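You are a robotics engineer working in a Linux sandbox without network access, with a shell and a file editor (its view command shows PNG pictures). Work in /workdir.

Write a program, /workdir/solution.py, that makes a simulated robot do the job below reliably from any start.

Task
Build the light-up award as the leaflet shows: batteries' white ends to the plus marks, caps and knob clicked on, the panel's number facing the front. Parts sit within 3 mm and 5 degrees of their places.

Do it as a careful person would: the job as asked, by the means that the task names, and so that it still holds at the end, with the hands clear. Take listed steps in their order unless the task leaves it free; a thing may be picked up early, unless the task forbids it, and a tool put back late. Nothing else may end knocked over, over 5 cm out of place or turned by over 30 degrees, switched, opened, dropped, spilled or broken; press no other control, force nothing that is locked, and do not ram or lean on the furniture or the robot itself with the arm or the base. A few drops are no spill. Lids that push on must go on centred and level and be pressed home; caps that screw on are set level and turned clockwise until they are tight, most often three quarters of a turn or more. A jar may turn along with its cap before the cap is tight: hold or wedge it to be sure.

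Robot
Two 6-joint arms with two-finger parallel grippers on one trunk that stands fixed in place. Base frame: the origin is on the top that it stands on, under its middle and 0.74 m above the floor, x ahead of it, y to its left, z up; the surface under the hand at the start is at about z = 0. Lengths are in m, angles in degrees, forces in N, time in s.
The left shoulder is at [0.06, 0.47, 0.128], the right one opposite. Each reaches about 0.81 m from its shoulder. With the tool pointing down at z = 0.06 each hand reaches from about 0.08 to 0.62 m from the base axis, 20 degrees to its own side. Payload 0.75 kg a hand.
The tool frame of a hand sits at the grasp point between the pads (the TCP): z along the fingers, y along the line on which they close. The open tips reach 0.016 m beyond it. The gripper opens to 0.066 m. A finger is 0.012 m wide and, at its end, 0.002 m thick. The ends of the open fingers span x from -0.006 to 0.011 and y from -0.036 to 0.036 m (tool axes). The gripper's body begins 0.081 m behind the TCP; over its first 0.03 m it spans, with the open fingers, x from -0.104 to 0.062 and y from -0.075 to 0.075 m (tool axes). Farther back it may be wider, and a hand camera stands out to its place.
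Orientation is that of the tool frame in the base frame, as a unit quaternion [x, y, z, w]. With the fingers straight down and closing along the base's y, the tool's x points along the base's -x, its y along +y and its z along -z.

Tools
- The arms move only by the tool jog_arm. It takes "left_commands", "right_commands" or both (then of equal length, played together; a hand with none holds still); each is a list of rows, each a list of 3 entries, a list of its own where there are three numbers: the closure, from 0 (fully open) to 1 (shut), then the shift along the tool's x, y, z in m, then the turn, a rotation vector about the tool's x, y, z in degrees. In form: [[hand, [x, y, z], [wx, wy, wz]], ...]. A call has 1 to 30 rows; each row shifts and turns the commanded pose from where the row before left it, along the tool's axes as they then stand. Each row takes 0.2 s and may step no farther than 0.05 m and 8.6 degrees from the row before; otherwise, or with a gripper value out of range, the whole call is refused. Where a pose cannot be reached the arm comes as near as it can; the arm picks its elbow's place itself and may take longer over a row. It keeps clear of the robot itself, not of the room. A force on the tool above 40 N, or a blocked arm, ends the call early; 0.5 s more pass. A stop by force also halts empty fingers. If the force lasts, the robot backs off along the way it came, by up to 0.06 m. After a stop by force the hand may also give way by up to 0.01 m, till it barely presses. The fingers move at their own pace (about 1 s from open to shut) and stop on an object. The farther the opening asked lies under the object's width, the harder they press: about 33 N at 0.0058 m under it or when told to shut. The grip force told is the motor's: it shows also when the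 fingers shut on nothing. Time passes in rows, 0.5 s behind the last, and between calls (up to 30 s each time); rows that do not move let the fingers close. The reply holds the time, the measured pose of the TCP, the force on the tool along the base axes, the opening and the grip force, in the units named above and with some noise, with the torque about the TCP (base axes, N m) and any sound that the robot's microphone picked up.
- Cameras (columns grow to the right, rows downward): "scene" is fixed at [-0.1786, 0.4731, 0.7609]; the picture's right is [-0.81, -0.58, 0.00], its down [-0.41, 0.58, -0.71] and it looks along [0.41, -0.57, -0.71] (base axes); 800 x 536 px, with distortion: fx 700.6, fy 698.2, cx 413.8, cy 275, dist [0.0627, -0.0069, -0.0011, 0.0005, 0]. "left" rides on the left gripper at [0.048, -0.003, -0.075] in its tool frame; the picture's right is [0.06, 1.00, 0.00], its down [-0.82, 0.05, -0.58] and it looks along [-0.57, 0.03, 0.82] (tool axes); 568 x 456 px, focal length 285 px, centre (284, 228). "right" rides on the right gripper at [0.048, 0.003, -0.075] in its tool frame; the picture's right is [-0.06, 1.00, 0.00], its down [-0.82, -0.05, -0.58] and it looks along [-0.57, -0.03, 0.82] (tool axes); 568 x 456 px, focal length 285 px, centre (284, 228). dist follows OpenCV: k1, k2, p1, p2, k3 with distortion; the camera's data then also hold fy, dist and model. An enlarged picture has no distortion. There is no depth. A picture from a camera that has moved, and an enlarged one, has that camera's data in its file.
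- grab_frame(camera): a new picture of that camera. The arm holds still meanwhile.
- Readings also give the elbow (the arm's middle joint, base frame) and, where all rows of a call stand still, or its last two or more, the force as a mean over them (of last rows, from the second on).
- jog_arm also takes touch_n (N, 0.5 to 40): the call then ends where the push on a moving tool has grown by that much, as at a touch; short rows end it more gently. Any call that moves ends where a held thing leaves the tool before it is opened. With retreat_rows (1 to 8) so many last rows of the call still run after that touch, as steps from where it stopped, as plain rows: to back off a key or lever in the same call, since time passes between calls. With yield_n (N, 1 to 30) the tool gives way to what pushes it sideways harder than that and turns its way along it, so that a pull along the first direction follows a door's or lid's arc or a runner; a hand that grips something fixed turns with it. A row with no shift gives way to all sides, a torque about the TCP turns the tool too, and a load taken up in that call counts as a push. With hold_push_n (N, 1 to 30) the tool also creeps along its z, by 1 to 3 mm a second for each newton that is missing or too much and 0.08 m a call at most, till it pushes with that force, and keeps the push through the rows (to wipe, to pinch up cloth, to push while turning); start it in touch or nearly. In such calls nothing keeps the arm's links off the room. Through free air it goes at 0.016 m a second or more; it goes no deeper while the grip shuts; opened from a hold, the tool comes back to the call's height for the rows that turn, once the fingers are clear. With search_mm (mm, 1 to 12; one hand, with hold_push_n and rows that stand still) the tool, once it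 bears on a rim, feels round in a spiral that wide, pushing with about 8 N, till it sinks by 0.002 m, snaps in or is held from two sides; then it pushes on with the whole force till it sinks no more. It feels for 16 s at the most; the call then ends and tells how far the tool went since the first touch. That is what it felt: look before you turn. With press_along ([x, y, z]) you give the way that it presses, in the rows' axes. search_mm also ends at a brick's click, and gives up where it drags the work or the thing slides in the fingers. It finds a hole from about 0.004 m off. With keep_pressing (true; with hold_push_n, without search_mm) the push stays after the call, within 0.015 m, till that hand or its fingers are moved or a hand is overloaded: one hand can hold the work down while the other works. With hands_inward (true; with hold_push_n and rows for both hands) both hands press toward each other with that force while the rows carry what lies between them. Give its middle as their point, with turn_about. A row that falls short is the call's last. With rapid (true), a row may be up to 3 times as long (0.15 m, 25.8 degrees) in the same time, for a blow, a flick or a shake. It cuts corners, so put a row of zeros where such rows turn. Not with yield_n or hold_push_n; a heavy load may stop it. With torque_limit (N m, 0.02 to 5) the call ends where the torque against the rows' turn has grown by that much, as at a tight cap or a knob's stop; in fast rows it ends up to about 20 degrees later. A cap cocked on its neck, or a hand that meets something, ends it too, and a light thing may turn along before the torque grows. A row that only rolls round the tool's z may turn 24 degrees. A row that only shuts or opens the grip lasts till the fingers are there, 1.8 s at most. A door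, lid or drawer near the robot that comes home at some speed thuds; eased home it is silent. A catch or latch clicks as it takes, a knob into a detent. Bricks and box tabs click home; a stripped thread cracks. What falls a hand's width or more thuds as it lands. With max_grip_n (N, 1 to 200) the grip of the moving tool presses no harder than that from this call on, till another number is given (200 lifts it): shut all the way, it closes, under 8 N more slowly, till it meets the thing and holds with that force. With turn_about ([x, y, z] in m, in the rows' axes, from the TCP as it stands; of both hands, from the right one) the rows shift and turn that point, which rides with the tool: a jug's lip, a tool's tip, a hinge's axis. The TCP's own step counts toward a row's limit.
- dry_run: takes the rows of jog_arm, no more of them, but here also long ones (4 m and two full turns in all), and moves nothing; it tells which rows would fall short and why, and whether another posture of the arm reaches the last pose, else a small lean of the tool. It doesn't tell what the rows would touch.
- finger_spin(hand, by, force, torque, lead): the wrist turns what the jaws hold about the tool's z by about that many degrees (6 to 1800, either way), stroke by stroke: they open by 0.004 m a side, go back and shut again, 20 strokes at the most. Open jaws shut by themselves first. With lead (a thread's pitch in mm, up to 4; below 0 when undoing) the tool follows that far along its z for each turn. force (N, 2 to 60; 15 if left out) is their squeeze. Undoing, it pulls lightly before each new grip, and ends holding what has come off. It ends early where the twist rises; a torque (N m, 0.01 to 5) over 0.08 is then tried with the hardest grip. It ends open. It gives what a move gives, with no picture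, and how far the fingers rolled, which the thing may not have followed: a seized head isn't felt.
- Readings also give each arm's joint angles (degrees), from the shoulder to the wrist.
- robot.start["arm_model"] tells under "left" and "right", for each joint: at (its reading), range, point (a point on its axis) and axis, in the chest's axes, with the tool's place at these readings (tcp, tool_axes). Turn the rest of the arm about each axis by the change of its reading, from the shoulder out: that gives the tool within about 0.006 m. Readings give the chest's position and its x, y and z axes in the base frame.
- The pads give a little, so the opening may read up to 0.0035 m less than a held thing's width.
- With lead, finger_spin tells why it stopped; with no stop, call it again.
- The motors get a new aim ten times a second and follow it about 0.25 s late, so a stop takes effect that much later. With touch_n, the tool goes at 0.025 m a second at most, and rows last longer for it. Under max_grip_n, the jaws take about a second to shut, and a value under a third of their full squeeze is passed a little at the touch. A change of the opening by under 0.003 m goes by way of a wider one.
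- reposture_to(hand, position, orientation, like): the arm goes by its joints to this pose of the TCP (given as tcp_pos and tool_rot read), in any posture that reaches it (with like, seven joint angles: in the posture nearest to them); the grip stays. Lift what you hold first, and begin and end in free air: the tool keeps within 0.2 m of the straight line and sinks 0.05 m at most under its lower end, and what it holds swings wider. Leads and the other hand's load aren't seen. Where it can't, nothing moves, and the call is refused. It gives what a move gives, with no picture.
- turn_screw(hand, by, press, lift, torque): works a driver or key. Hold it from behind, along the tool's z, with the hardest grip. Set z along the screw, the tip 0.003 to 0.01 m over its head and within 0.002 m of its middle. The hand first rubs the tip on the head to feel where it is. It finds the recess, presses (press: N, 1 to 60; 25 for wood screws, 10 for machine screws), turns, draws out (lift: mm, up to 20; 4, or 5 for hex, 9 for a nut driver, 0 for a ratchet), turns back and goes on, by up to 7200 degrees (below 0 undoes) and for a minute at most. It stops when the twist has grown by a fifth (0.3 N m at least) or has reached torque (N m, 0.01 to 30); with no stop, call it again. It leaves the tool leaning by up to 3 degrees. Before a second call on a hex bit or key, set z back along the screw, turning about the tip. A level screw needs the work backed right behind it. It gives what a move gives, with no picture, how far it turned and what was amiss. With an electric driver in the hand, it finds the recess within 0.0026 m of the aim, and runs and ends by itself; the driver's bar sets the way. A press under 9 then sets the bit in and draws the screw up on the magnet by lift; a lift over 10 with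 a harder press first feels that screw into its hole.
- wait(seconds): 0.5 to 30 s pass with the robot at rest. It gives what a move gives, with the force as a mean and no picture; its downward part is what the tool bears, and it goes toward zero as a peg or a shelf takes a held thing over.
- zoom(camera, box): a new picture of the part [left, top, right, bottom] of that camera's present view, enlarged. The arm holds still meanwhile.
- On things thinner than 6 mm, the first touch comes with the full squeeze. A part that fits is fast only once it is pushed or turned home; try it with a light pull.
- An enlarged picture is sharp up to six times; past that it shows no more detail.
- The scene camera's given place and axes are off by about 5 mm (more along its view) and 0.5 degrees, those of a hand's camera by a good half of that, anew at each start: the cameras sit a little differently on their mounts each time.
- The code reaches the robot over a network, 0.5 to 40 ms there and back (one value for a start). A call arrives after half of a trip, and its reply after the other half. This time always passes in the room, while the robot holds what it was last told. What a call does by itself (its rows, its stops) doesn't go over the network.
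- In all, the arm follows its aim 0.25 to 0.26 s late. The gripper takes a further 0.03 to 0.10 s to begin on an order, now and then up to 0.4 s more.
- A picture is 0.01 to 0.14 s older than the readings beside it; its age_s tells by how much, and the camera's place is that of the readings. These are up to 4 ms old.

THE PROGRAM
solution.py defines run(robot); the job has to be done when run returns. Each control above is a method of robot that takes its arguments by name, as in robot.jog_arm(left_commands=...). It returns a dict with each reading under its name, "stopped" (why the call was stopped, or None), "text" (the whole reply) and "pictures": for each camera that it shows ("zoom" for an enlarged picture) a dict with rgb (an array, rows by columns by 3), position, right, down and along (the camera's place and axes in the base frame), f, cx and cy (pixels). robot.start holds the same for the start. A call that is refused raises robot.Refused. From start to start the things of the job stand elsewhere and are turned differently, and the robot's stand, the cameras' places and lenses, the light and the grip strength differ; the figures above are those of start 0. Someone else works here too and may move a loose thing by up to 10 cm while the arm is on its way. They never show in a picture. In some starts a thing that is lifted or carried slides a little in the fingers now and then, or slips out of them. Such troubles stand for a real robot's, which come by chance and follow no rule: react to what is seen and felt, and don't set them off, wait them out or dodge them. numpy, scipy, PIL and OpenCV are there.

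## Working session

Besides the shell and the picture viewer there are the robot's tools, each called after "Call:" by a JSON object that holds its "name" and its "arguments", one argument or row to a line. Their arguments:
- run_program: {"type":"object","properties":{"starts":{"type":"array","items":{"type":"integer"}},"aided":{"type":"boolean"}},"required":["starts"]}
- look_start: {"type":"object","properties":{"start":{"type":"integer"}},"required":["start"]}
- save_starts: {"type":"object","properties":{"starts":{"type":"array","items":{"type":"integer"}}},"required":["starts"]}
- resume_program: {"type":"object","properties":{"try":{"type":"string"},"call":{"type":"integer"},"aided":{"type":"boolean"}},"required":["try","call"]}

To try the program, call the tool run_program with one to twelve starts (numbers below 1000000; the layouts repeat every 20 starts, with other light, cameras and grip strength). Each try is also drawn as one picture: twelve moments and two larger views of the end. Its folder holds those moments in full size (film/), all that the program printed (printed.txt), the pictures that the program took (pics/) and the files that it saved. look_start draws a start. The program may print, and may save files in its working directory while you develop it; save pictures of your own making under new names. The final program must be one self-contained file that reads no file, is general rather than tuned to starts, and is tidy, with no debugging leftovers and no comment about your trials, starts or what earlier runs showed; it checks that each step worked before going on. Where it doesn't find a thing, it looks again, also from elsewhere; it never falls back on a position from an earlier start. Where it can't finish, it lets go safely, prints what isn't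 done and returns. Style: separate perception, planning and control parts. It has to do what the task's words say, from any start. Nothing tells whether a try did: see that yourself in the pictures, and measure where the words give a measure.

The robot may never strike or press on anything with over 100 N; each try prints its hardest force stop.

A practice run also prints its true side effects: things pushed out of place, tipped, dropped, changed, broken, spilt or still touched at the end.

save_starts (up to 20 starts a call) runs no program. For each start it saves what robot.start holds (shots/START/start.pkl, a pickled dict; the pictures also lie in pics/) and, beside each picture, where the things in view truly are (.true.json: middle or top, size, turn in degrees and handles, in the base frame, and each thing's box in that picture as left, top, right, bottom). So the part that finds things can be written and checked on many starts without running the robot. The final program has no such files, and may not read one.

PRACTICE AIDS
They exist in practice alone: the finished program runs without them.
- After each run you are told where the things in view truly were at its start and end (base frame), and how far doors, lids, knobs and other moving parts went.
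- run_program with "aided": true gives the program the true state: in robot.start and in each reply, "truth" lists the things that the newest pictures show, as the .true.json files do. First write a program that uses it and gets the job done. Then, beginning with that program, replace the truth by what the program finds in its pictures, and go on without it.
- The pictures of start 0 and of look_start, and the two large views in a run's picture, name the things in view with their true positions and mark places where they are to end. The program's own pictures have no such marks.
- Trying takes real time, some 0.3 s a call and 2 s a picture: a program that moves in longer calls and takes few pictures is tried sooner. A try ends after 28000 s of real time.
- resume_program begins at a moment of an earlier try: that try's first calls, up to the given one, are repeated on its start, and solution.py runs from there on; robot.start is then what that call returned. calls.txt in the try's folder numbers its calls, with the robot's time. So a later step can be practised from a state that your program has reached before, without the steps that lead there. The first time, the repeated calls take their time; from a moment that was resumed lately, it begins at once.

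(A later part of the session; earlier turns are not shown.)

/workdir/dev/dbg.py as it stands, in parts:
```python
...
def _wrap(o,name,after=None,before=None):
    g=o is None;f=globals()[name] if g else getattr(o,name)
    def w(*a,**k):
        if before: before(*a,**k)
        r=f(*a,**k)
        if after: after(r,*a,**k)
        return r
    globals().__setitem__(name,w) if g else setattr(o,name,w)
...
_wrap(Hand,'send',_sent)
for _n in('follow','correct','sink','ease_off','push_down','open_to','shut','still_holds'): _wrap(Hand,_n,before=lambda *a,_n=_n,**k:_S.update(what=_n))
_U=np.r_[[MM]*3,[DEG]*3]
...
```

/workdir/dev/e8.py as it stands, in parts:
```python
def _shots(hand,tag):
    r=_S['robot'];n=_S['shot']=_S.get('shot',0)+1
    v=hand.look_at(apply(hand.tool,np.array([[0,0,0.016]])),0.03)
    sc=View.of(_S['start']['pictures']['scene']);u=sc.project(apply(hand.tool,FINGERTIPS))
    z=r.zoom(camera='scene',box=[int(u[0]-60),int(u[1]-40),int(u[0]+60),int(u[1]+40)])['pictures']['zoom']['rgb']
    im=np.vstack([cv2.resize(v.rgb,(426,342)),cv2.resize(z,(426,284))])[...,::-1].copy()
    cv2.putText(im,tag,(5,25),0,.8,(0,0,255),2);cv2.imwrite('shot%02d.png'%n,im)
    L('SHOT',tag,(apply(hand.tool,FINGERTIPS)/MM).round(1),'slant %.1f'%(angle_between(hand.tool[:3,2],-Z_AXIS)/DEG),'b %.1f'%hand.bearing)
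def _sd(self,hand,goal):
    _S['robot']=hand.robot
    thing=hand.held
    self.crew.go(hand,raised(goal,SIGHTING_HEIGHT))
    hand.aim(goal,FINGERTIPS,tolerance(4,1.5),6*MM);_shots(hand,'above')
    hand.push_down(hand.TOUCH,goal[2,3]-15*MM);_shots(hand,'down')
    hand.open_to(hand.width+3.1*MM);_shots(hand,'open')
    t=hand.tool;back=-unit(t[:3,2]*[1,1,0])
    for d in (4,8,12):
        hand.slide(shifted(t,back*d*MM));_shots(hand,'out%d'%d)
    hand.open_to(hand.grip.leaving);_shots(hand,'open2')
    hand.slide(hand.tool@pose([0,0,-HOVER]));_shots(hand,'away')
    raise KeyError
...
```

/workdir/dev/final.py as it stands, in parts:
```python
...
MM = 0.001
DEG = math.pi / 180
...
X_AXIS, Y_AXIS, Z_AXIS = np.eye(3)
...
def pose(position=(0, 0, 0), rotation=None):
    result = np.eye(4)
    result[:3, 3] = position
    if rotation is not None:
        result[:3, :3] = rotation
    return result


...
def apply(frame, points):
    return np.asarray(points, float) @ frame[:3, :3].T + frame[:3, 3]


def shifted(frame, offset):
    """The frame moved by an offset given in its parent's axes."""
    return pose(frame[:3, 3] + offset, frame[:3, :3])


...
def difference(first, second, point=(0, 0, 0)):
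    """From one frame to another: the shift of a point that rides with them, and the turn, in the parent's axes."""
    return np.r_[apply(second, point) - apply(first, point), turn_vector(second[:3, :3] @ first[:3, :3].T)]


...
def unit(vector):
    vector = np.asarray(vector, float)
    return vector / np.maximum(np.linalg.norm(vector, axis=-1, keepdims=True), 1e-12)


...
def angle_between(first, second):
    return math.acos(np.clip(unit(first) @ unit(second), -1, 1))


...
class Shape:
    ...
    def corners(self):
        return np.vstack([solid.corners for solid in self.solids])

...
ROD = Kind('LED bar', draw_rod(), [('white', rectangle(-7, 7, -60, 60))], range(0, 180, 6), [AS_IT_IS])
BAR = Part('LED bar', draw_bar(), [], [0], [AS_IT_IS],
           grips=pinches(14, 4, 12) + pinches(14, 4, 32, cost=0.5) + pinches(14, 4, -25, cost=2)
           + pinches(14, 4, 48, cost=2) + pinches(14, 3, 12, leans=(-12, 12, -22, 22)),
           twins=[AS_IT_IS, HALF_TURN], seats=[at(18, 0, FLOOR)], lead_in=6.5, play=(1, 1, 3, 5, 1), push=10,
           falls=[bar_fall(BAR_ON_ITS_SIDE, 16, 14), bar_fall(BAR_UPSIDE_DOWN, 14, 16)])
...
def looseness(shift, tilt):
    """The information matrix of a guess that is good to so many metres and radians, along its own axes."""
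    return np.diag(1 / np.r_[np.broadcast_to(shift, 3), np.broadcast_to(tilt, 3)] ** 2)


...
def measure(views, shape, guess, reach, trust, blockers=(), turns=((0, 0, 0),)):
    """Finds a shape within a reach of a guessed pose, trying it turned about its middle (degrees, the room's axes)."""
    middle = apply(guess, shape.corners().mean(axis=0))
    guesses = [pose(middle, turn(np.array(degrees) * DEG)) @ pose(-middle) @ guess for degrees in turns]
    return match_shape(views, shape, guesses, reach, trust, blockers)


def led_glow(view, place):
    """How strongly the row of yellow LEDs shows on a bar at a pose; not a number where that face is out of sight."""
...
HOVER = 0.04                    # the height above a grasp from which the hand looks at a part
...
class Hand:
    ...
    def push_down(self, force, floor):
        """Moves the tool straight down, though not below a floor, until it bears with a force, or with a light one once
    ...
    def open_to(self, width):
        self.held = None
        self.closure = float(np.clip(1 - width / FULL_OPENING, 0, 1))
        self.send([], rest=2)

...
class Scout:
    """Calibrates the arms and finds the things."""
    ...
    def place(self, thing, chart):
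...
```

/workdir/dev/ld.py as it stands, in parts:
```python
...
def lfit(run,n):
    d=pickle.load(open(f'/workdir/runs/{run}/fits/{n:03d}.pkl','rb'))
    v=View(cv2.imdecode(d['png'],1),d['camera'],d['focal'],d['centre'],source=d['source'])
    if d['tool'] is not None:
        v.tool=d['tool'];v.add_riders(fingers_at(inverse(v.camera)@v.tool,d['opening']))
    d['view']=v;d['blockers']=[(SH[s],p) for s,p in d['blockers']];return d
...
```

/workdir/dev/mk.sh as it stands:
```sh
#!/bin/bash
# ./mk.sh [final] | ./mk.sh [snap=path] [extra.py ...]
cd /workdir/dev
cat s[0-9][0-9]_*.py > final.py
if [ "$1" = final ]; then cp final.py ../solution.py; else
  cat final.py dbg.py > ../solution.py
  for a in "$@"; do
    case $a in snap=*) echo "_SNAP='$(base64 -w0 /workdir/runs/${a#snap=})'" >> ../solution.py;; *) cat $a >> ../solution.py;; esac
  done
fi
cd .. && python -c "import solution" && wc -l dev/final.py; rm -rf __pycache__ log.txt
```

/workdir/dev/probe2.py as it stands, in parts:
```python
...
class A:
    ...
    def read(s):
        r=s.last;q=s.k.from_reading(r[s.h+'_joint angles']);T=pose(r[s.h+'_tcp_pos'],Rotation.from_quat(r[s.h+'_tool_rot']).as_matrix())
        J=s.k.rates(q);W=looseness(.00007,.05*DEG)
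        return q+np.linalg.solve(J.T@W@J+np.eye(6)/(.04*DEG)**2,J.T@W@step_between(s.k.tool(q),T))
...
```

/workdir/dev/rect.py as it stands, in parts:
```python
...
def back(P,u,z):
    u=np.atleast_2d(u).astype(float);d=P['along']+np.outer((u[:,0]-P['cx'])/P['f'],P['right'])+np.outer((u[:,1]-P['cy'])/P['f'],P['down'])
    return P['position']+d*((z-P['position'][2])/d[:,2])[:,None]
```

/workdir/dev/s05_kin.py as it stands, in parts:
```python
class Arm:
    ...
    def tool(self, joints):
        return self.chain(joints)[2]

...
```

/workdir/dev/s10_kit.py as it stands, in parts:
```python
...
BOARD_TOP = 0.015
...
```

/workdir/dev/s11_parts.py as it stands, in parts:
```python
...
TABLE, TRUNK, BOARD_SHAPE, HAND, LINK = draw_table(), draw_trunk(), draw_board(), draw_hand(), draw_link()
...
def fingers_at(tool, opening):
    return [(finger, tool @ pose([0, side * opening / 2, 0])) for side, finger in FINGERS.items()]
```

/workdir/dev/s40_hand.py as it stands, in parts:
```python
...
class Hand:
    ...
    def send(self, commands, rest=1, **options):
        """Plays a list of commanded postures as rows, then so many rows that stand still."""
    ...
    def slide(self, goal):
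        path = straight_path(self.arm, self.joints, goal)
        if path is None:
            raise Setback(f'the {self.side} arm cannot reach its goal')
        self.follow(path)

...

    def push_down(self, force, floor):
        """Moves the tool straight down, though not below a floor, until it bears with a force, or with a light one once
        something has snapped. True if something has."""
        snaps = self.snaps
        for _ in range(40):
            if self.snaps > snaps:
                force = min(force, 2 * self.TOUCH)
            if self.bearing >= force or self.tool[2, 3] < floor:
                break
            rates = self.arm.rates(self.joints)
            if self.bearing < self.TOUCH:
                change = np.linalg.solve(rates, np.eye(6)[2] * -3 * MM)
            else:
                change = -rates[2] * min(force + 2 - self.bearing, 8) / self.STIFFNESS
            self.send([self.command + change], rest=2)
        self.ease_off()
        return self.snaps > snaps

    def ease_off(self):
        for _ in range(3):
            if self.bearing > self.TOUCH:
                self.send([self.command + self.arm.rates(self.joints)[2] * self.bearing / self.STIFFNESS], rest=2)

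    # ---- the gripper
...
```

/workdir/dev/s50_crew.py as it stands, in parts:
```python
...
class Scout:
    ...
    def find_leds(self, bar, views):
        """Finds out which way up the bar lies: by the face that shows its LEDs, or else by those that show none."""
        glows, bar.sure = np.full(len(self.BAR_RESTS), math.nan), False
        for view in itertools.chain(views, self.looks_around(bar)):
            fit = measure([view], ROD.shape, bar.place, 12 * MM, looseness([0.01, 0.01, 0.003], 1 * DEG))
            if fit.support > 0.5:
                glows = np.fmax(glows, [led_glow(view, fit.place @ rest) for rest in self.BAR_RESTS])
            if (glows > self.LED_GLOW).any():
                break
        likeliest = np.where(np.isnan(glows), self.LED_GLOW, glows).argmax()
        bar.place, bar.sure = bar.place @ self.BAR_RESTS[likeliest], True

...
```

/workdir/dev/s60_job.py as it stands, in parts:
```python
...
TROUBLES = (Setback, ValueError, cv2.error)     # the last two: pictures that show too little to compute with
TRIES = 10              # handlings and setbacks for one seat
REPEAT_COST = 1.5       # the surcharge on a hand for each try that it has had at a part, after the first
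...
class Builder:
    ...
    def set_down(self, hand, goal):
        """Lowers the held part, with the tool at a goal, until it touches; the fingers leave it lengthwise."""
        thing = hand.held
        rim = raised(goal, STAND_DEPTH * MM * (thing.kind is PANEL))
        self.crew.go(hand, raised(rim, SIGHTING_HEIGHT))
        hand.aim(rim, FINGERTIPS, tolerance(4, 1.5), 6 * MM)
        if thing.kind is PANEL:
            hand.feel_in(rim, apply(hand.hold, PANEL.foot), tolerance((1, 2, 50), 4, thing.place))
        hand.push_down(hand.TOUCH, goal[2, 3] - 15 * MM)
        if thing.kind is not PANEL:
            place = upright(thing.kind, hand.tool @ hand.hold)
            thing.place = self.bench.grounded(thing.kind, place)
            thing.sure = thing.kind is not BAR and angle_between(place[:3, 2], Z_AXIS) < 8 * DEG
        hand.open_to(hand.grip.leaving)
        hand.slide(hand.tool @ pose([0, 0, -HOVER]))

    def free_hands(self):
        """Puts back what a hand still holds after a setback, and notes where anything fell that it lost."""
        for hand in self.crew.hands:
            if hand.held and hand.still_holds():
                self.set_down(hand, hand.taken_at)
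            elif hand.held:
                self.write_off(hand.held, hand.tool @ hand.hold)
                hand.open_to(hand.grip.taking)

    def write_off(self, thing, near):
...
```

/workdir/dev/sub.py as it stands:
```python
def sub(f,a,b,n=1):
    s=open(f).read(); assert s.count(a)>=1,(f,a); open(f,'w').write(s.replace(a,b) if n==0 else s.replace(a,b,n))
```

View /tmp/m.png

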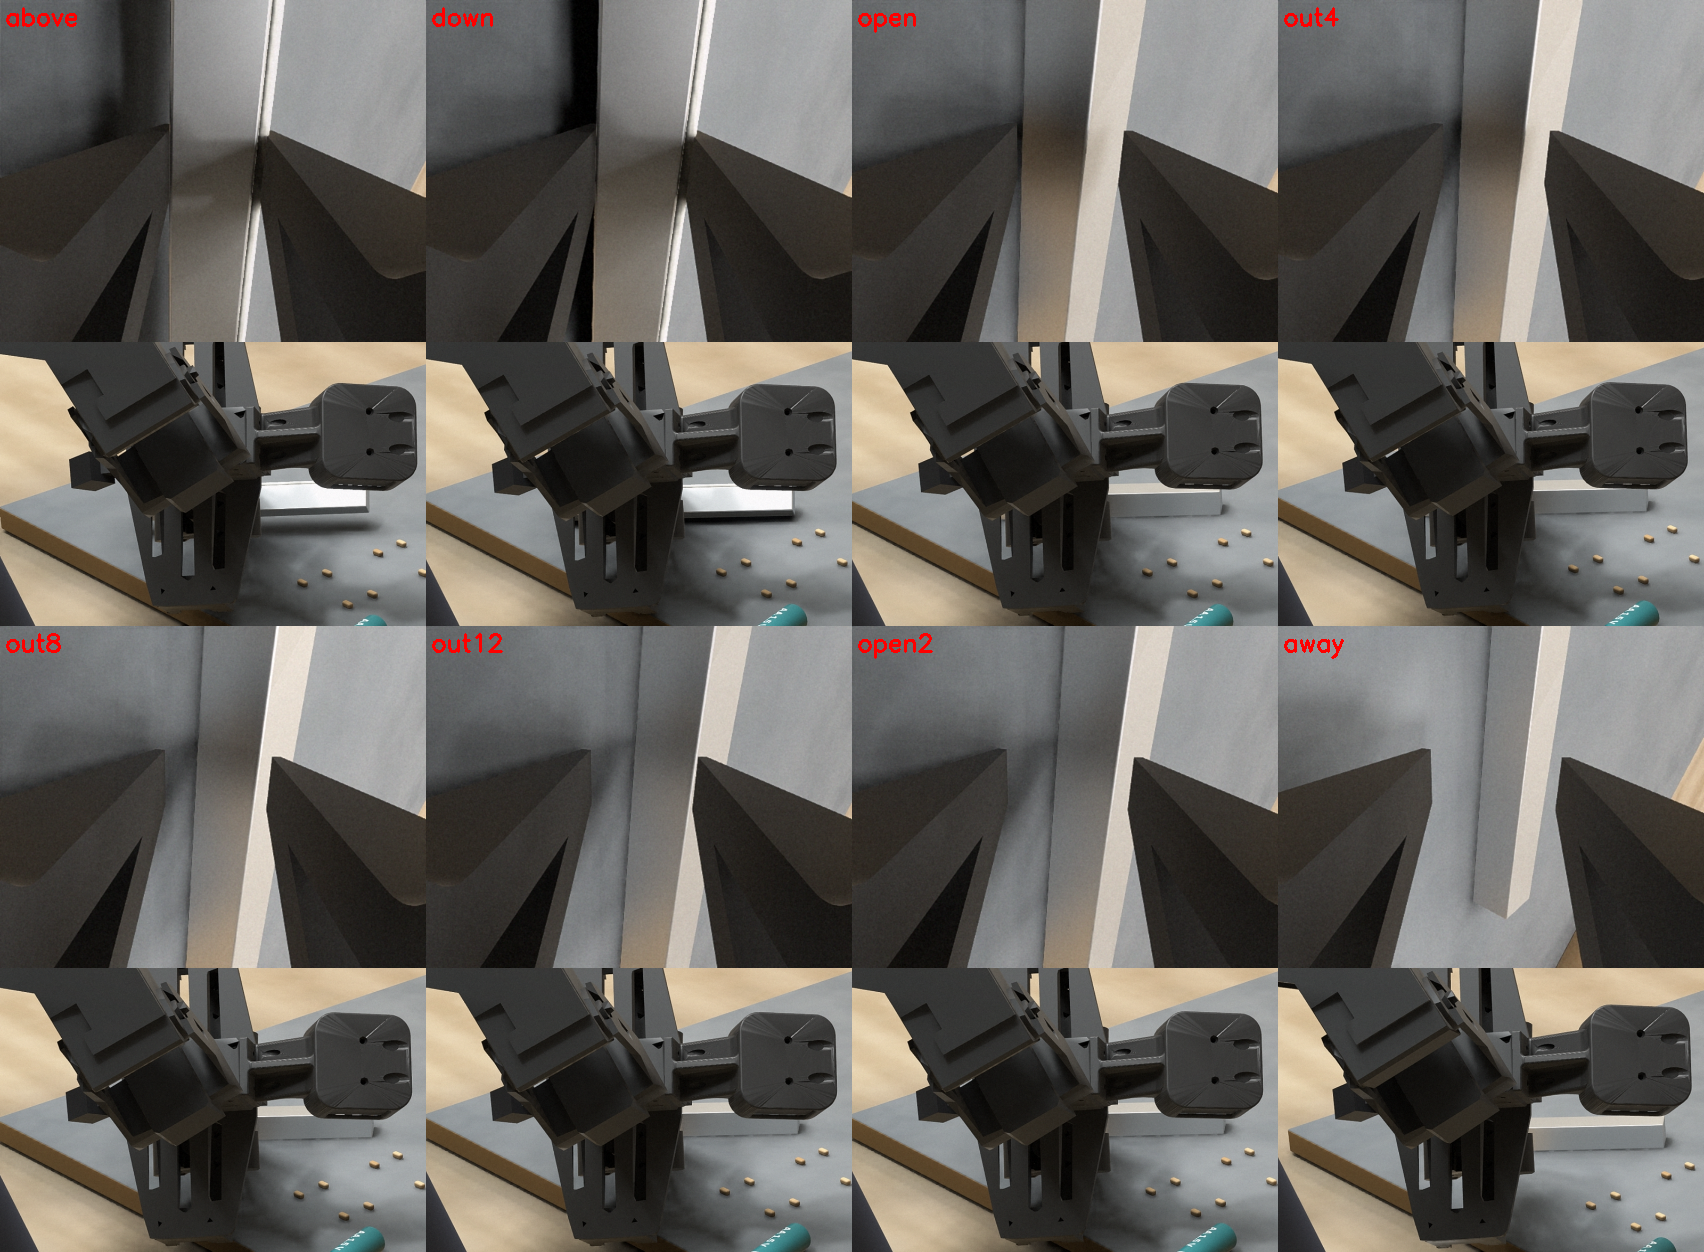

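```bash
cd /workdir/dev; python - <<'EOF'
s=open('e8.py').read()
s=s.replace("'b %.1f'%hand.bearing)","'b %.1f'%hand.bearing,[(t['centre'],t['tilt']) for t in (_S.get('truth') or []) if 'bar' in t['name']],'gaps',[round((min((apply(p,sh.corners())[:,2]).min() for sh,p in grp)-BOARD_TOP)/MM,1) for grp in ([(HAND,hand.tool)],fingers_at(hand.tool,hand.width),[(BAR.shape,hand.tool@hand.hold)])])")
s=s.replace("    hand.open_to(hand.width+3.1*MM)","    hand.ease_off=lambda:0;hand.push_down(14,goal[2,3]-15*MM);_shots(hand,'hard')\n    hand.open_to(hand.width+3.1*MM)")
open('e8.py','w').write(s)
EOF
./mk.sh snap=039_start208/snap_95.pkl e8.py; grep -n -A22 "def draw_hand\|def draw_finger" s10_kit.py s11_parts.py s05_kin.py s30_plan.py | cut -c1-170 | head -70
```

```text
2401 dev/final.py
s11_parts.py:105:def draw_finger(side):
s11_parts.py-106-    """A finger in the tool's frame, with the jaws shut."""
s11_parts.py-107-    shape = Shape(1)
s11_parts.py-108-    tip = np.array([(-1.8, 0, 16.5), (8.5, 0, 16.5), (8.5, 1.9, 16.5), (-1.8, 1.9, 16.5)]) * [1, side, 1]
s11_parts.py-109-    root = np.array([(-17, 3.4, -58), (28, 3.4, -58), (28, 22.5, -58), (-17, 22.5, -58)]) * [1, side, 1]
s11_parts.py-110-    inward, toward_camera = -Y_AXIS * side, unit([1, 0, 0.26])
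s11_parts.py-111-    shape.edge(tip[0], tip[1], (inward, Z_AXIS), weight=2)
s11_parts.py-112-    shape.edge(tip[1], tip[2], (toward_camera, Z_AXIS), weight=4)
s11_parts.py-113-    shape.edge(tip[0], tip[0] + 0.4 * (root[0] - tip[0]), (inward, -X_AXIS))
s11_parts.py-114-    shape.edge(tip[2], tip[2] + 0.3 * (root[2] - tip[2]), (toward_camera, -inward))
s11_parts.py-115-    shape.solids.append(Solid(np.vstack([tip, root]) * MM))
s11_parts.py-116-    knuckle = np.array([(-18, -81), (22, -81), (29, -54), (29, -48), (25, -42), (-13, -42)])
s11_parts.py-117-    shape.solids.append(Solid(np.array([(x, y * side, z) for x, z in knuckle for y in (4, 28)]) * MM))
s11_parts.py-118-    shape.block(-22, 22, 4 * side, 42 * side, -81, -66)
s11_parts.py-119-    return shape
s11_parts.py-120-
s11_parts.py-121-
s11_parts.py:122:def draw_hand():
s11_parts.py-123-    """The gripper's body and its two camera housings, in the tool's frame."""
s11_parts.py-124-    shape = Shape()
s11_parts.py-125-    shape.block(-30, 32, -75, 75, -112, -81)
s11_parts.py-126-    shape.block(30, 64, -14, 14, -115, -78)
s11_parts.py-127-    shape.block(-115, -55, -24, 24, -145, -88)
s11_parts.py-128-    shape.block(-60, 35, -32, 32, -150, -100)
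s11_parts.py-129-    shape.block(-35, 35, -35, 35, -235, -150)
s11_parts.py-130-    return shape
s11_parts.py-131-
s11_parts.py-132-
s11_parts.py-133-def draw_link():
s11_parts.py-134-    """An upper arm or a forearm, along z."""
s11_parts.py-135-    shape = Shape()
s11_parts.py-136-    shape.block(-42, 42, -45, 45, -30, 320)
s11_parts.py-137-    return shape
s11_parts.py-138-
s11_parts.py-139-
s11_parts.py-140-TABLE, TRUNK, BOARD_SHAPE, HAND, LINK = draw_table(), draw_trunk(), draw_board(), draw_hand(), draw_link()
s11_parts.py-141-FINGERS = {side: draw_finger(side) for side in (-1, 1)}
s11_parts.py-142-FINGERTIPS = np.array([3.4, 0, 16.5]) * MM       # midway between the fingers' ends
s11_parts.py-143-FULL_OPENING = 0.066
s11_parts.py-144-DOWN = rot_y(math.pi)
```

Call:
{"name": "resume_program", "arguments": {
  "try": "039_start208",
  "call": 95,
  "aided": true
}}

```text
start 208: the program ran to its end; ended at 301 s after 66 calls; force stops 0; side effects: none; picture: runs/042_start208/film.png
truly, at the start (base frame, m): led bar middle [0.184, 0.238, 0.007], turned 67.0 degrees; slotted cover middle [0.428, -0.315, 0.033], turned -127.0 degrees; engraved panel middle [0.492, 0.25, 0.082], turned -90.0 degrees; teal battery middle [0.535, 0.143, 0.022], turned 11.0 degrees; teal battery middle [0.231, 0.136, 0.022], turned -164.0 degrees; dome cap middle [0.279, -0.098, 0.022], turned -100.0 degrees; dome cap middle [0.292, -0.24, 0.022], turned -90.0 degrees; dimmer knob middle [0.292, -0.31, 0.023], turned -90.0 degrees; light base middle [0.357, 0.0, 0.038], turned -90.0 degrees; light kit board middle [0.377, 0.0, 0.019], turned -90.0 degrees; light-up award leaflet middle [0.675, 0.038, 0.133], turned -91.0 degrees
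truly, at the end (base frame, m): led bar middle [0.3, 0.283, 0.023], turned -43.0 degrees; slotted cover middle [0.428, -0.315, 0.033], turned -127.0 degrees; engraved panel middle [0.492, 0.25, 0.082], turned -90.0 degrees; teal battery middle [0.535, 0.143, 0.022], turned 11.0 degrees; teal battery middle [0.231, 0.136, 0.022], turned -164.0 degrees; dome cap middle [0.279, -0.098, 0.022], turned -100.0 degrees; dome cap middle [0.292, -0.24, 0.022], turned -90.0 degrees; dimmer knob middle [0.292, -0.31, 0.023], turned -90.0 degrees; light base middle [0.357, 0.0, 0.038], turned -90.0 degrees; light kit board middle [0.377, 0.0, 0.019], turned -90.0 degrees
^^^^^^^^^^^^^^^^^^^^^^^^^^^
  File "solution.py", line 2160, in attempt
    step(*arguments)
    ~~~~^^^^^^^^^^^^
  File "solution.py", line 2427, in w
    r=f(*a,**k)
  File "solution.py", line 2199, in advance
    self.set_down(hand, handling.goal @ inverse(hand.hold))
    ~~~~~~~~~~~~~^^^^^^^^^^^^^^^^^^^^^^^^^^^^^^^^^^^^^^^^^^
  File "solution.py", line 2526, in _sd
    raise KeyError
KeyError
```

```bash
cd /workdir/dev; grep -A40 "PICK" ../runs/042_start208/log.txt | cut -c1-140 | tail -24 | grep -v SHOT; grep SHOT ../runs/042_start208/log.txt | sed 's/np.float64//g'
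```

```text
[126]     l correct [283.2 291.1  43.4] b -10.0 w 15.0 part [-61.7 291.7  12.1]
[126]   aimed [ 0.17 -0.7   1.55 -0.04 -0.04 -0.36]
[129]     l push_down [283.6 290.5  43.3] b -9.3 w 15.0 part [-61.2 290.9  12. ]
[130]     l push_down [284.  289.3  42.2] b -7.2 w 15.0 part [-60.8 289.6  11. ]
[131]     l push_down [284.  288.5  41.8] b -6.0 w 15.0 part [-60.8 288.7  10.6]
[132]     l push_down [284.3 287.8  39.2] b -5.1 w 15.0 part [-60.5 287.9   8. ]
[133]     l push_down [284.9 287.7  37.3] b -1.7 w 15.0 part [-59.9 287.9   6.1]
[134]     l push_down [285.3 287.6  37. ] b 2.3 w 15.0 part [-59.3 287.7   5.9]
[135]     l push_down [286.2 287.6  36.7] b 9.2 w 15.0 part [-58.4 287.7   5.6]
[136]     l ease_off [286.7 287.3  36.9] b 2.6 w 15.0 part [-57.8 287.5   5.9]
[139]     l push_down [287.7 287.3  36.7] b 6.1 w 15.0 part [-56.7 287.5   5.7]
[140]     l push_down [288.2 287.3  36.5] b 12.1 w 15.0 part [-56.1 287.4   5.6]
[141]     l push_down [288.4 287.   36.1] b 16.2 w 15.0 part [-56.  287.    5.2]
[144]     l open_to [288.6 286.9  36.5] b -5.8 w 18.2
[147]     l follow [286.3 285.   35.4] b -7.1 w 17.8
[150]     l follow [283.8 281.4  36.2] b -6.8 w 17.8
[153]     l follow [281.3 279.   36.7] b -7.1 w 17.8
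[128] SHOT above [290.6 303.6  34.5] slant 54.5 b -10.0 [([0.299, 0.292, 0.032], 39)] gaps [(14.9), (11.8), (8.3)]
[138] SHOT down [294.4 299.2  27.4] slant 54.5 b 2.6 [([0.303, 0.288, 0.025], 38)] gaps [(6.8), (4.6), (-0.6)]
[143] SHOT hard [296.1 298.7  26.9] slant 54.8 b 16.2 [([0.304, 0.287, 0.025], 36)] gaps [(5.7), (4.0), (-1.3)]
[146] SHOT open [296.4 298.7  27.2] slant 54.9 b -5.8 [([0.304, 0.286, 0.025], 31)] gaps [(5.7), (3.0), (-1.0)]
[149] SHOT out4 [294.  297.   26.1] slant 54.9 b -7.1 [([0.302, 0.285, 0.024], 18)] gaps [(4.8), (2.1), (-1.9)]
[152] SHOT out8 [291.4 293.   26.9] slant 54.9 b -6.8 [([0.3, 0.283, 0.023], 0)] gaps [(5.5), (2.9), (-1.2)]
[155] SHOT out12 [289.  290.9  27.6] slant 54.9 b -7.1 [([0.3, 0.283, 0.023], 0)] gaps [(6.2), (3.6), (-0.5)]
[158] SHOT open2 [289.  290.8  27.7] slant 54.9 b -5.0 [([0.3, 0.283, 0.023], 0)] gaps [(6.2), (2.0), (-0.5)]
[161] SHOT away [266.  268.6  51.4] slant 54.8 b -11.6 [([0.3, 0.283, 0.023], 0)] gaps [(30.3), (25.7), (23.3)]
```

```bash
cd /workdir/dev; cat > t105.py <<'EOF'
exec(open('ld.py').read())
import re,sys
R=Scout.BAR_RESTS;rows=[]
for f in sorted(glob.glob('/workdir/runs/03[79]_start*/log.txt')):
    run=f.split('/')[-2]
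    for n in map(int,re.findall(r'fit#(\d+) rod',open(f).read())):
        d=lfit(run,n);v=d['view'];out=[]
        for z in (0.003,0.0005):
            fit=measure([v],ROD.shape,d['guess'],12*MM,looseness([0.01,0.01,z],1*DEG))
            out.append((fit.support,[led_glow(v,fit.place@r) for r in R],difference(d['guess'],fit.place)[:3]/MM))
        rows.append((run,n,out))
        print(run[4:],n,' | '.join('%.2f %s %s'%(s,' '.join('  -  ' if g!=g else '%.3f'%g for g in gl),dd.round()) for s,gl,dd in out),flush=True)
pickle.dump(rows,open('/tmp/rods.pkl','wb'))
EOF
time python t105.py > /tmp/t105.txt; wc -l /tmp/t105.txt; grep "208 \|206 \|212 " /tmp/t105.txt | cut -c1-120
```

```text
118 /tmp/t105.txt
start206 1 0.70 0.001 0.002   -     -   [-1. -1.  1.] | 0.70 0.001 0.003   -     -   [-0. -1.  0.]
start206 2 0.79 0.001 0.001   -     -   [ 0.  0. -1.] | 0.79 0.001 0.001   -     -   [-0.  0. -0.]
start206 3 0.92 0.000 0.001   -     -   [ 1.  0. -1.] | 0.92 0.000 0.001   -     -   [-0.  1. -0.]
start206 4 0.71 0.001 0.002   -     -   [ 1.  1. -1.] | 0.70 0.001 0.002   -     -   [-0.  1. -0.]
start206 5 0.69 0.001 0.003   -     -   [-0. -1. -1.] | 0.69 0.001 0.003   -     -   [-1. -2. -0.]
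start206 6 0.77 0.000 0.000   -     -   [ 2. -0. -3.] | 0.76 0.000 0.000   -     -   [-0.  1.  0.]
start206 7 0.96 0.007   -     -     -   [3. 5. 9.] | 0.94 0.001   -     -     -   [2. 1. 0.]
start206 9 0.88 0.000 0.001   -     -   [-0.  0.  0.] | 0.88 0.000 0.001   -     -   [-0.  0.  0.]
start206 10 0.84 0.001 0.000   -     -   [-1.  1.  0.] | 0.84 0.001 0.000   -     -   [-0.  1.  0.]
start206 11 0.89 0.000 0.000   -     -   [ 0.  0. -1.] | 0.86 0.000 0.000   -     -   [-1.  0. -0.]
start206 12 0.92 0.001 0.001   -     -   [ 1. -0. -2.] | 0.91 0.000 0.001   -     -   [-1.  1. -0.]
start206 13 0.83 0.000 0.000   -     -   [ 0.  0. -2.] | 0.82 0.000 0.000   -     -   [-2.  2. -0.]
start206 14 0.95 0.007   -     -     -   [3. 5. 9.] | 0.93 0.001   -     -     -   [2. 1. 0.]
start206 18 0.90 0.000   -     -     -   [ 0. -0. -0.] | 0.91 0.000   -     -     -   [ 0. -0. -0.]
start206 19 0.87 0.001   -     -     -   [-1. -0.  1.] | 0.88 0.001   -     -     -   [-1. -0.  0.]
start206 20 0.96 0.000   -   0.001   -   [-0. -0. -1.] | 0.96 0.000   -   0.001   -   [-1. -1. -0.]
start206 21 0.86 0.000   -   0.000   -   [-3.  2.  2.] | 0.88 0.000   -   0.000   -   [-2.  1.  0.]
start206 22 0.94 0.000   -   0.000   -   [-1. -1. -1.] | 0.94 0.000   -   0.000   -   [-1. -1. -1.]
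start206 23 0.97 0.001 0.018   -     -   [ 8. -5. 10.] | 0.61 0.000 0.129   -     -   [-1. -0. -2.]
start206 26 0.99 0.040   -     -     -   [ -1.   5. -11.] | 0.84 0.048   -     -     -   [-1.  1. -0.]
start208 1 0.62 0.000   -     -     -   [ 2. -0.  0.] | 0.65 0.000   -     -     -   [ 2. -0.  0.]
start208 2 0.64 0.000   -     -     -   [ 3. -3. -2.] | 0.64 0.000   -     -     -   [ 3. -2. -0.]
start208 3 0.98 0.001   -     -     -   [ 1. -2.  3.] | 0.92 0.001   -     -     -   [ 1. -1.  0.]
start208 4 0.68   -     -     -     -   [ 2. -3.  1.] | 0.68   -     -     -     -   [ 2. -3. -0.]
start208 5 0.74   -     -     -     -   [ 2. -2. -1.] | 0.71   -     -     -     -   [ 2. -3. -0.]
start208 6 0.92 0.000   -   0.006   -   [-3.  3. -6.] | 0.80 0.001   -   0.007   -   [ 3. -2.  0.]
start208 7 0.54 0.000 0.169   -     -   [7. 2. 1.] | 0.56 0.000 0.174   -     -   [ 8.  1. -0.]
start208 9 0.74 0.003   -     -     -   [ 0. -1.  5.] | 0.58 0.000   -     -     -   [-2. -5. -0.]
start208 10 0.54 0.001   -     -     -   [ 0. -4. -0.] | 0.59 0.001   -     -     -   [ 0. -4.  0.]
start208 11 0.85 0.000   -   0.001   -   [-0. -7.  1.] | 0.85 0.000   -   0.000   -   [-1. -7.  0.]
start208 12 0.56 0.001   -     -     -   [ 1. -8. -1.] | 0.56 0.001   -     -     -   [ 1. -7. -0.]
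start208 13 0.94 0.000   -   0.006   -   [-5. -2. -6.] | 0.81 0.000   -   0.006   -   [ 0. -7.  0.]
start208 14 0.55 0.000 0.170   -     -   [ 4. -4.  1.] | 0.59 0.001 0.170   -     -   [ 5. -4.  0.]
start208 18 0.85 0.000   -     -     -   [ 2. -1.  1.] | 0.85 0.000   -     -     -   [ 2. -1.  0.]
start208 19 0.88 0.001   -     -     -   [ 3. -3.  9.] | 0.70 0.000   -     -     -   [ 3. -2.  0.]
start208 20 0.54 0.000   -     -     -   [ 4. -5. -4.] | 0.47 0.000   -     -     -   [ 3. -3. -0.]
start208 21 0.90 0.001   -     -     -   [1. 2. 3.] | 0.93 0.001   -     -     -   [3. 1. 0.]
start208 22 0.93 0.000   -   0.001   -   [ 2. -1.  1.] | 0.91 0.000   -   0.001   -   [ 3. -0.  0.]
start208 23 0.87 0.001 0.004   -     -   [ 9. 13. 15.] | 0.61 0.000 0.037   -     -   [ 4. -2. -0.]
start208 24 0.67 0.000   -     -     -   [ 3. -2. -1.] | 0.56 0.000   -     -     -   [ 3. -2. -0.]
start208 28 0.86 0.000   -     -     -   [ 3. -1. 11.] | 0.67 0.001   -     -     -   [ 2. -1.  0.]
start208 29 0.77 0.001   -     -     -   [1. 0. 0.] | 0.76 0.001   -     -     -   [1. 0. 0.]
start208 30 0.78 0.001 0.044   -     -   [ 2. -6. -2.] | 0.74 0.001 0.046   -     -   [ 2. -4. -0.]
start208 33 0.65 0.001   -     -     -   [-1. -1.  0.] | 0.56 0.001   -     -     -   [-1. -1.  0.]
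start208 34 0.58 0.000   -     -     -   [ 0. -1.  1.] | 0.59 0.000   -     -     -   [ 0. -1.  0.]
start208 35 0.80 0.001   -     -     -   [-2. -2.  1.] | 0.80 0.001   -     -     -   [-2. -2.  0.]
start208 36 0.95 0.000   -   0.000   -   [-1. -0.  1.] | 0.94 0.000   -   0.000   -   [-1.  0.  0.]
start208 37 0.94 0.000   -   0.002   -   [-2. -2.  2.] | 0.82 0.000   -   0.002   -   [-1. -0.  0.]
start208 38 0.92 0.000 0.008   -     -   [ 5. 12. 15.] | 0.59 0.001 0.032   -     -   [-0. -2. -0.]
start208 39 0.57 0.000   -     -     -   [-1. -2. -1.] | 0.56 0.000   -     -     -   [-1. -2. -0.]
start208 43 0.91 0.001   -     -     -   [-3.  1. -3.] | 0.85 0.001   -     -     -   [-5.  2. -0.]
start208 44 0.87 0.000   -     -     -   [-4.  0. -1.] | 0.86 0.000   -     -     -   [-4.  1. -0.]
start208 45 0.90 0.001 0.036   -     -   [-3. -1. -1.] | 0.89 0.001 0.037   -     -   [-4. -1. -0.]
start208 48 0.74 0.001   -     -     -   [ 1. -0. -0.] | 0.74 0.001   -     -     -   [ 1. -0. -0.]
start208 49 0.85 0.001   -     -     -   [ 1. -1.  1.] | 0.86 0.001   -     -     -   [ 1. -1.  0.]
start208 50 0.86 0.000   -     -     -   [ 1. -1.  1.] | 0.86 0.000   -     -     -   [ 1. -1.  0.]
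start208 51 0.84 0.001   -     -     -   [ 3. -3.  8.] | 0.64 0.001   -     -     -   [ 1. -2.  0.]
start208 52 0.93 0.000   -   0.001   -   [-0. -2.  1.] | 0.86 0.000   -   0.001   -   [ 0. -1. -0.]
start208 53 0.59 0.000 0.030   -     -   [ 3. -2.  1.] | 0.60 0.000 0.034   -     -   [ 2. -3.  0.]
start208 57 0.82 0.015   -     -     -   [ 0. -2. -1.] | 0.82 0.015   -     -     -   [ 0. -2. -0.]
start212 1 0.83 0.000   -     -     -   [-0. -1. -0.] | 0.83 0.000   -     -     -   [-0. -1. -0.]
start212 2 0.62 0.000   -     -     -   [-1. -0.  1.] | 0.62 0.000   -     -     -   [-1. -1.  0.]
start212 3 0.82   -     -     -     -   [ 1. -2.  1.] | 0.81   -     -     -     -   [ 0. -1.  0.]
start212 4 0.98   -     -     -     -   [-0. -1. -1.] | 0.98   -     -     -     -   [ 1. -2. -0.]
start212 5 0.59   -     -     -     -   [ 6. -7. -0.] | 0.59   -     -     -     -   [ 6. -7. -0.]
start212 6 0.86 0.000   -   0.000   -   [ 0. -2. -1.] | 0.86 0.000   -   0.000   -   [ 0. -2. -1.]
start212 7 0.81 0.000 0.132   -     -   [-1.  1.  2.] | 0.82 0.000 0.141   -     -   [-0.  1.  1.]
start212 10 1.00 0.071   -     -     -   [-0. -0. -2.] | 0.92 0.064   -     -     -   [-0. -9. -0.]
start212 13 1.00 0.040   -     -     -   [ 2.  2. -2.] | 1.00 0.040   -     -     -   [ 2.  3. -0.]
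start212 16 0.64 0.001   -     -     -   [ 0. -1.  1.] | 0.64 0.001   -     -     -   [ 0. -1.  0.]
start212 17 0.94 0.000   -   0.050   -   [ 0. -0.  1.] | 0.93 0.000   -   0.050   -   [ 1. -1.  0.]
start212 21 1.00 0.051   -     -     -   [ 1. -6. -2.] | 1.00 0.051   -     -     -   [ 1. -7. -0.]
real	0m7.775s
user	0m7.735s
sys	0m0.193s
```

```bash
cd /workdir/dev; grep -v "208 \|206 \|212 " /tmp/t105.txt | cut -c1-120 | awk '{print}' | head -60
```

```text
start183 1 0.78 0.009 0.001   -     -   [-1. -6. -1.] | 0.78 0.009 0.001   -     -   [-1. -6. -0.]
start183 2 0.85 0.033   -     -     -   [-1. -5. -1.] | 0.84 0.033   -     -     -   [-1. -4. -0.]
start186 1 0.68 0.004 0.003   -     -   [ 1. 10.  2.] | 0.68 0.004 0.003   -     -   [ 3. 10.  0.]
start186 2 0.76 0.002 0.001   -     -   [-0.  0. -0.] | 0.76 0.002 0.001   -     -   [-0.  0. -0.]
start186 3 0.92 0.001 0.001   -     -   [ 1. -0. -1.] | 0.91 0.001 0.001   -     -   [ 1.  0. -0.]
start186 4 0.68 0.001 0.002   -     -   [ 2.  1. -1.] | 0.69 0.001 0.002   -     -   [ 0.  1. -0.]
start186 5 0.53 0.008 0.003   -     -   [-14.  -6.  -3.] | 0.49 0.008 0.003   -     -   [-18.  -9.   0.]
start186 6 0.82 0.000 0.000   -     -   [-3. -2.  3.] | 0.75 0.000 0.000   -     -   [-0.  1.  0.]
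start186 7 0.96 0.000   -     -     -   [ 2. -1. -3.] | 0.93 0.000   -     -     -   [2. 0. 0.]
start186 9 0.79 0.000   -     -     -   [-2.  0. -1.] | 0.79 0.000   -     -     -   [-2.  0. -0.]
start186 10 0.88 0.001   -     -     -   [-2.  1. -1.] | 0.86 0.001   -     -     -   [-2.  1. -0.]
start186 11 0.71 0.001   -     -     -   [-3.  1. -0.] | 0.71 0.001   -     -     -   [-3.  1. -0.]
start186 12 0.78 0.001 0.003   -     -   [-3.  1. -1.] | 0.78 0.001 0.003   -     -   [-3.  1. -0.]
start186 13 0.81 0.000 0.004   -     -   [-3.  1. -2.] | 0.80 0.000 0.004   -     -   [-4.  1. -1.]
start186 14 0.95 0.006   -     -     -   [-0.  6. 10.] | 0.92 0.000   -     -     -   [-1.  1.  0.]
start186 18 0.77 0.000   -     -     -   [-2.  2.  3.] | 0.82 0.000   -     -     -   [-1.  1.  0.]
start186 19 0.76 0.001   -     -     -   [ 0. -2.  1.] | 0.71 0.001   -     -     -   [ 0. -2. -0.]
start186 20 0.63 0.000 0.002   -     -   [-4. -1.  3.] | 0.66 0.000 0.002   -     -   [-2.  1.  0.]
start186 21 0.77 0.001 0.001   -     -   [-4.  1.  4.] | 0.80 0.001 0.002   -     -   [-1.  1.  0.]
start186 22 0.81 0.000 0.003   -     -   [-1.  1. -2.] | 0.81 0.000 0.003   -     -   [-2.  1. -1.]
start186 23 0.98 0.000   -     -     -   [-0. -1. 11.] | 0.79 0.000   -     -     -   [-0.  0.  0.]
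start186 26 1.00 0.025   -     -     -   [-2.  0. -2.] | 1.00 0.025   -     -     -   [-2.  0. -0.]
start191 1 0.98 0.027   -     -     -   [-0. -0. -2.] | 0.97 0.027   -     -     -   [-0. -0. -0.]
start195 1 0.92 0.054   -   0.001   -   [-0. -0. -2.] | 0.92 0.054   -   0.001   -   [-1. -0. -0.]
start195 3 0.75 0.085   -     -     -   [-2. -1. -3.] | 0.71 0.084   -     -     -   [-3.  1. -0.]
start196 1 0.92 0.041 0.001   -     -   [-0.  0. -2.] | 0.92 0.041 0.001   -     -   [-2.  0. -0.]
start196 5 0.81 0.092   -     -     -   [-3. -0. -4.] | 0.77 0.093   -     -     -   [-3. -1. -0.]
start197 1 0.93 0.046 0.001   -     -   [ 0.  0. -0.] | 0.93 0.046 0.001   -     -   [ 0.  0. -0.]
start198 1 0.61 0.092   -     -     -   [-6. -0. -1.] | 0.61 0.091   -     -     -   [-6.  1.  0.]
start199 1 0.80 0.021   -     -     -   [ 0. -0. -3.] | 0.80 0.021   -     -     -   [ 0. -2. -0.]
start200 1 0.84 0.083   -     -     -   [-1. -0. -2.] | 0.82 0.084   -     -     -   [-2.  0. -0.]
start201 1 0.97 0.031   -     -     -   [-1.  0. -2.] | 0.97 0.031   -     -     -   [-2. -0. -0.]
start202 1 1.00 0.024   -     -     -   [-2. -0.  1.] | 1.00 0.024   -     -     -   [-2. -0.  0.]
start203 1 0.95 0.009   -     -     -   [-1.  0. -3.] | 0.94 0.009   -     -     -   [-0.  4. -0.]
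start203 2 0.87 0.041 0.001   -     -   [-0. -0. -1.] | 0.87 0.041 0.001   -     -   [-1. -0. -0.]
start205 1 0.93 0.034   -     -     -   [-0. -0. -2.] | 0.92 0.034   -     -     -   [-0.  0. -0.]
start207 1 1.00 0.082   -     -     -   [ 1. -1. -2.] | 1.00 0.082   -     -     -   [ 1. -1. -0.]
start210 1 0.97 0.039   -   0.001   -   [-1.  0. -3.] | 0.97 0.039   -   0.001   -   [-2. -0. -0.]
start211 1 0.97 0.049   -     -     -   [ 0.  0. -2.] | 0.96 0.049   -     -     -   [ 0.  0. -0.]
start211 3 0.96 0.076   -   0.000   -   [-3.  3. -2.] | 0.96 0.076   -   0.000   -   [-4.  2. -0.]
start213 1 0.79 0.041   -     -     -   [-1.  0. -2.] | 0.79 0.041   -     -     -   [-2.  0. -0.]
start214 1 0.94 0.049 0.001   -     -   [-1.  1. -2.] | 0.94 0.049 0.001   -     -   [-2.  1. -0.]
start214 3 0.77 0.091   -     -     -   [-1.  8. -2.] | 0.76 0.091   -     -     -   [-2.  8. -0.]
start215 1 0.77 0.054   -     -     -   [-0. -1. -5.] | 0.74 0.055   -     -     -   [-2.  0. -0.]
start216 1 0.86 0.065   -     -     -   [-1. -0. -4.] | 0.84 0.065   -     -     -   [-3. -1. -0.]
start217 1 0.88 0.036 0.001   -     -   [0. 0. 0.] | 0.89 0.036 0.001   -     -   [ 0. -0.  0.]
```

```bash
cd /workdir/dev; mkdir -p old5; cp s??_*.py dbg.py old5/; python - <<'EOF'
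from sub import sub
sub('s50_crew.py',"looseness([0.01, 0.01, 0.003], 1 * DEG))\n            if fit.support > 0.5:","looseness([0.01, 0.01, 0.0005], 1 * DEG))\n            if fit.support > 0.45:")
sub('s50_crew.py',"np.where(np.isnan(glows), self.LED_GLOW, glows)","np.where(np.isnan(glows), 0.7 * self.LED_GLOW, glows)")
sub('s40_hand.py','''    def push_down(self, force, floor):
        """Moves the tool straight down, though not below a floor, until it bears with a force, or with a light one once
        something has snapped. True if something has."""
        snaps = self.snaps
''','''    def bear_down(self, force, floor):
        """Moves the tool straight down, though not below a floor, until it bears with a force, or with a light one once
        something has snapped."""
        snaps = self.snaps
''')
sub('s40_hand.py','''            self.send([self.command + change], rest=2)
        self.ease_off()
        return self.snaps > snaps
''','''            self.send([self.command + change], rest=2)

    def push_down(self, force, floor):
        """Bears down and eases off again; True if something has snapped."""
        snaps = self.snaps
        self.bear_down(force, floor)
        self.ease_off()
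        return self.snaps > snaps
''')
sub('s60_job.py','''            thing.sure = thing.kind is not BAR and angle_between(place[:3, 2], Z_AXIS) < 8 * DEG
        hand.open_to(hand.grip.leaving)
        hand.slide(hand.tool @ pose([0, 0, -HOVER]))
''','''            thing.sure = thing.kind is not BAR and angle_between(place[:3, 2], Z_AXIS) < 8 * DEG
        if abs(goal[2, 1]) > 0.7:
            self.draw_over(hand)
        hand.open_to(hand.grip.leaving)
        hand.slide(hand.tool @ pose([0, 0, -HOVER]))

    def draw_over(self, hand):
        """A part that was rolled onto an edge, with one finger above the other, could fall back. So it is pressed down
        while the jaws barely open, and the upper finger, going back level, draws it over."""
        hand.bear_down(3 * hand.TOUCH, hand.tool[2, 3] - 3 * MM)
        hand.open_to(hand.width + 3.1 * MM)
        hand.slide(shifted(hand.tool, -10 * MM * unit(hand.tool[:3, 2] * [1, 1, 0])))
''')
sub('s60_job.py',"TRIES = 10 ","TRIES = 12 ")
sub('dbg.py',"'ease_off','push_down',","'ease_off','bear_down',")
EOF
cat > e9.py <<'EOF'

def _stop(self,kind,seat):
    if kind is not BAR or self.bench.parts[0].sure and self.bench.parts[0].place[2,2]>0.7: raise KeyError
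_wrap(Builder,'advance',before=_stop)
def _stop2(r,s,t):
    if t.place[2,2]>0.7: raise KeyError
_wrap(Scout,'search',_stop2)
EOF
./mk.sh e9.py; python lint.py
```

```text
2415 dev/final.py
unused import json
unused arg _sent r
unused arg _rel r
unused arg _stop seat
unused arg _stop2 r
unused arg _stop2 s
long 2445 209
long 2450 182
long 2452 151
long 2454 271
long 2455 197
long 2457 164
long 2462 312
long 2468 173
long 2469 229
long 2471 152
long 2474 126
long 2475 126
long 2482 163
long 2485 145
long 2486 222
long 2487 131
long 2488 132
long 2489 137
long 2490 151
long 2494 140
long 2495 204
long 2505 140
```

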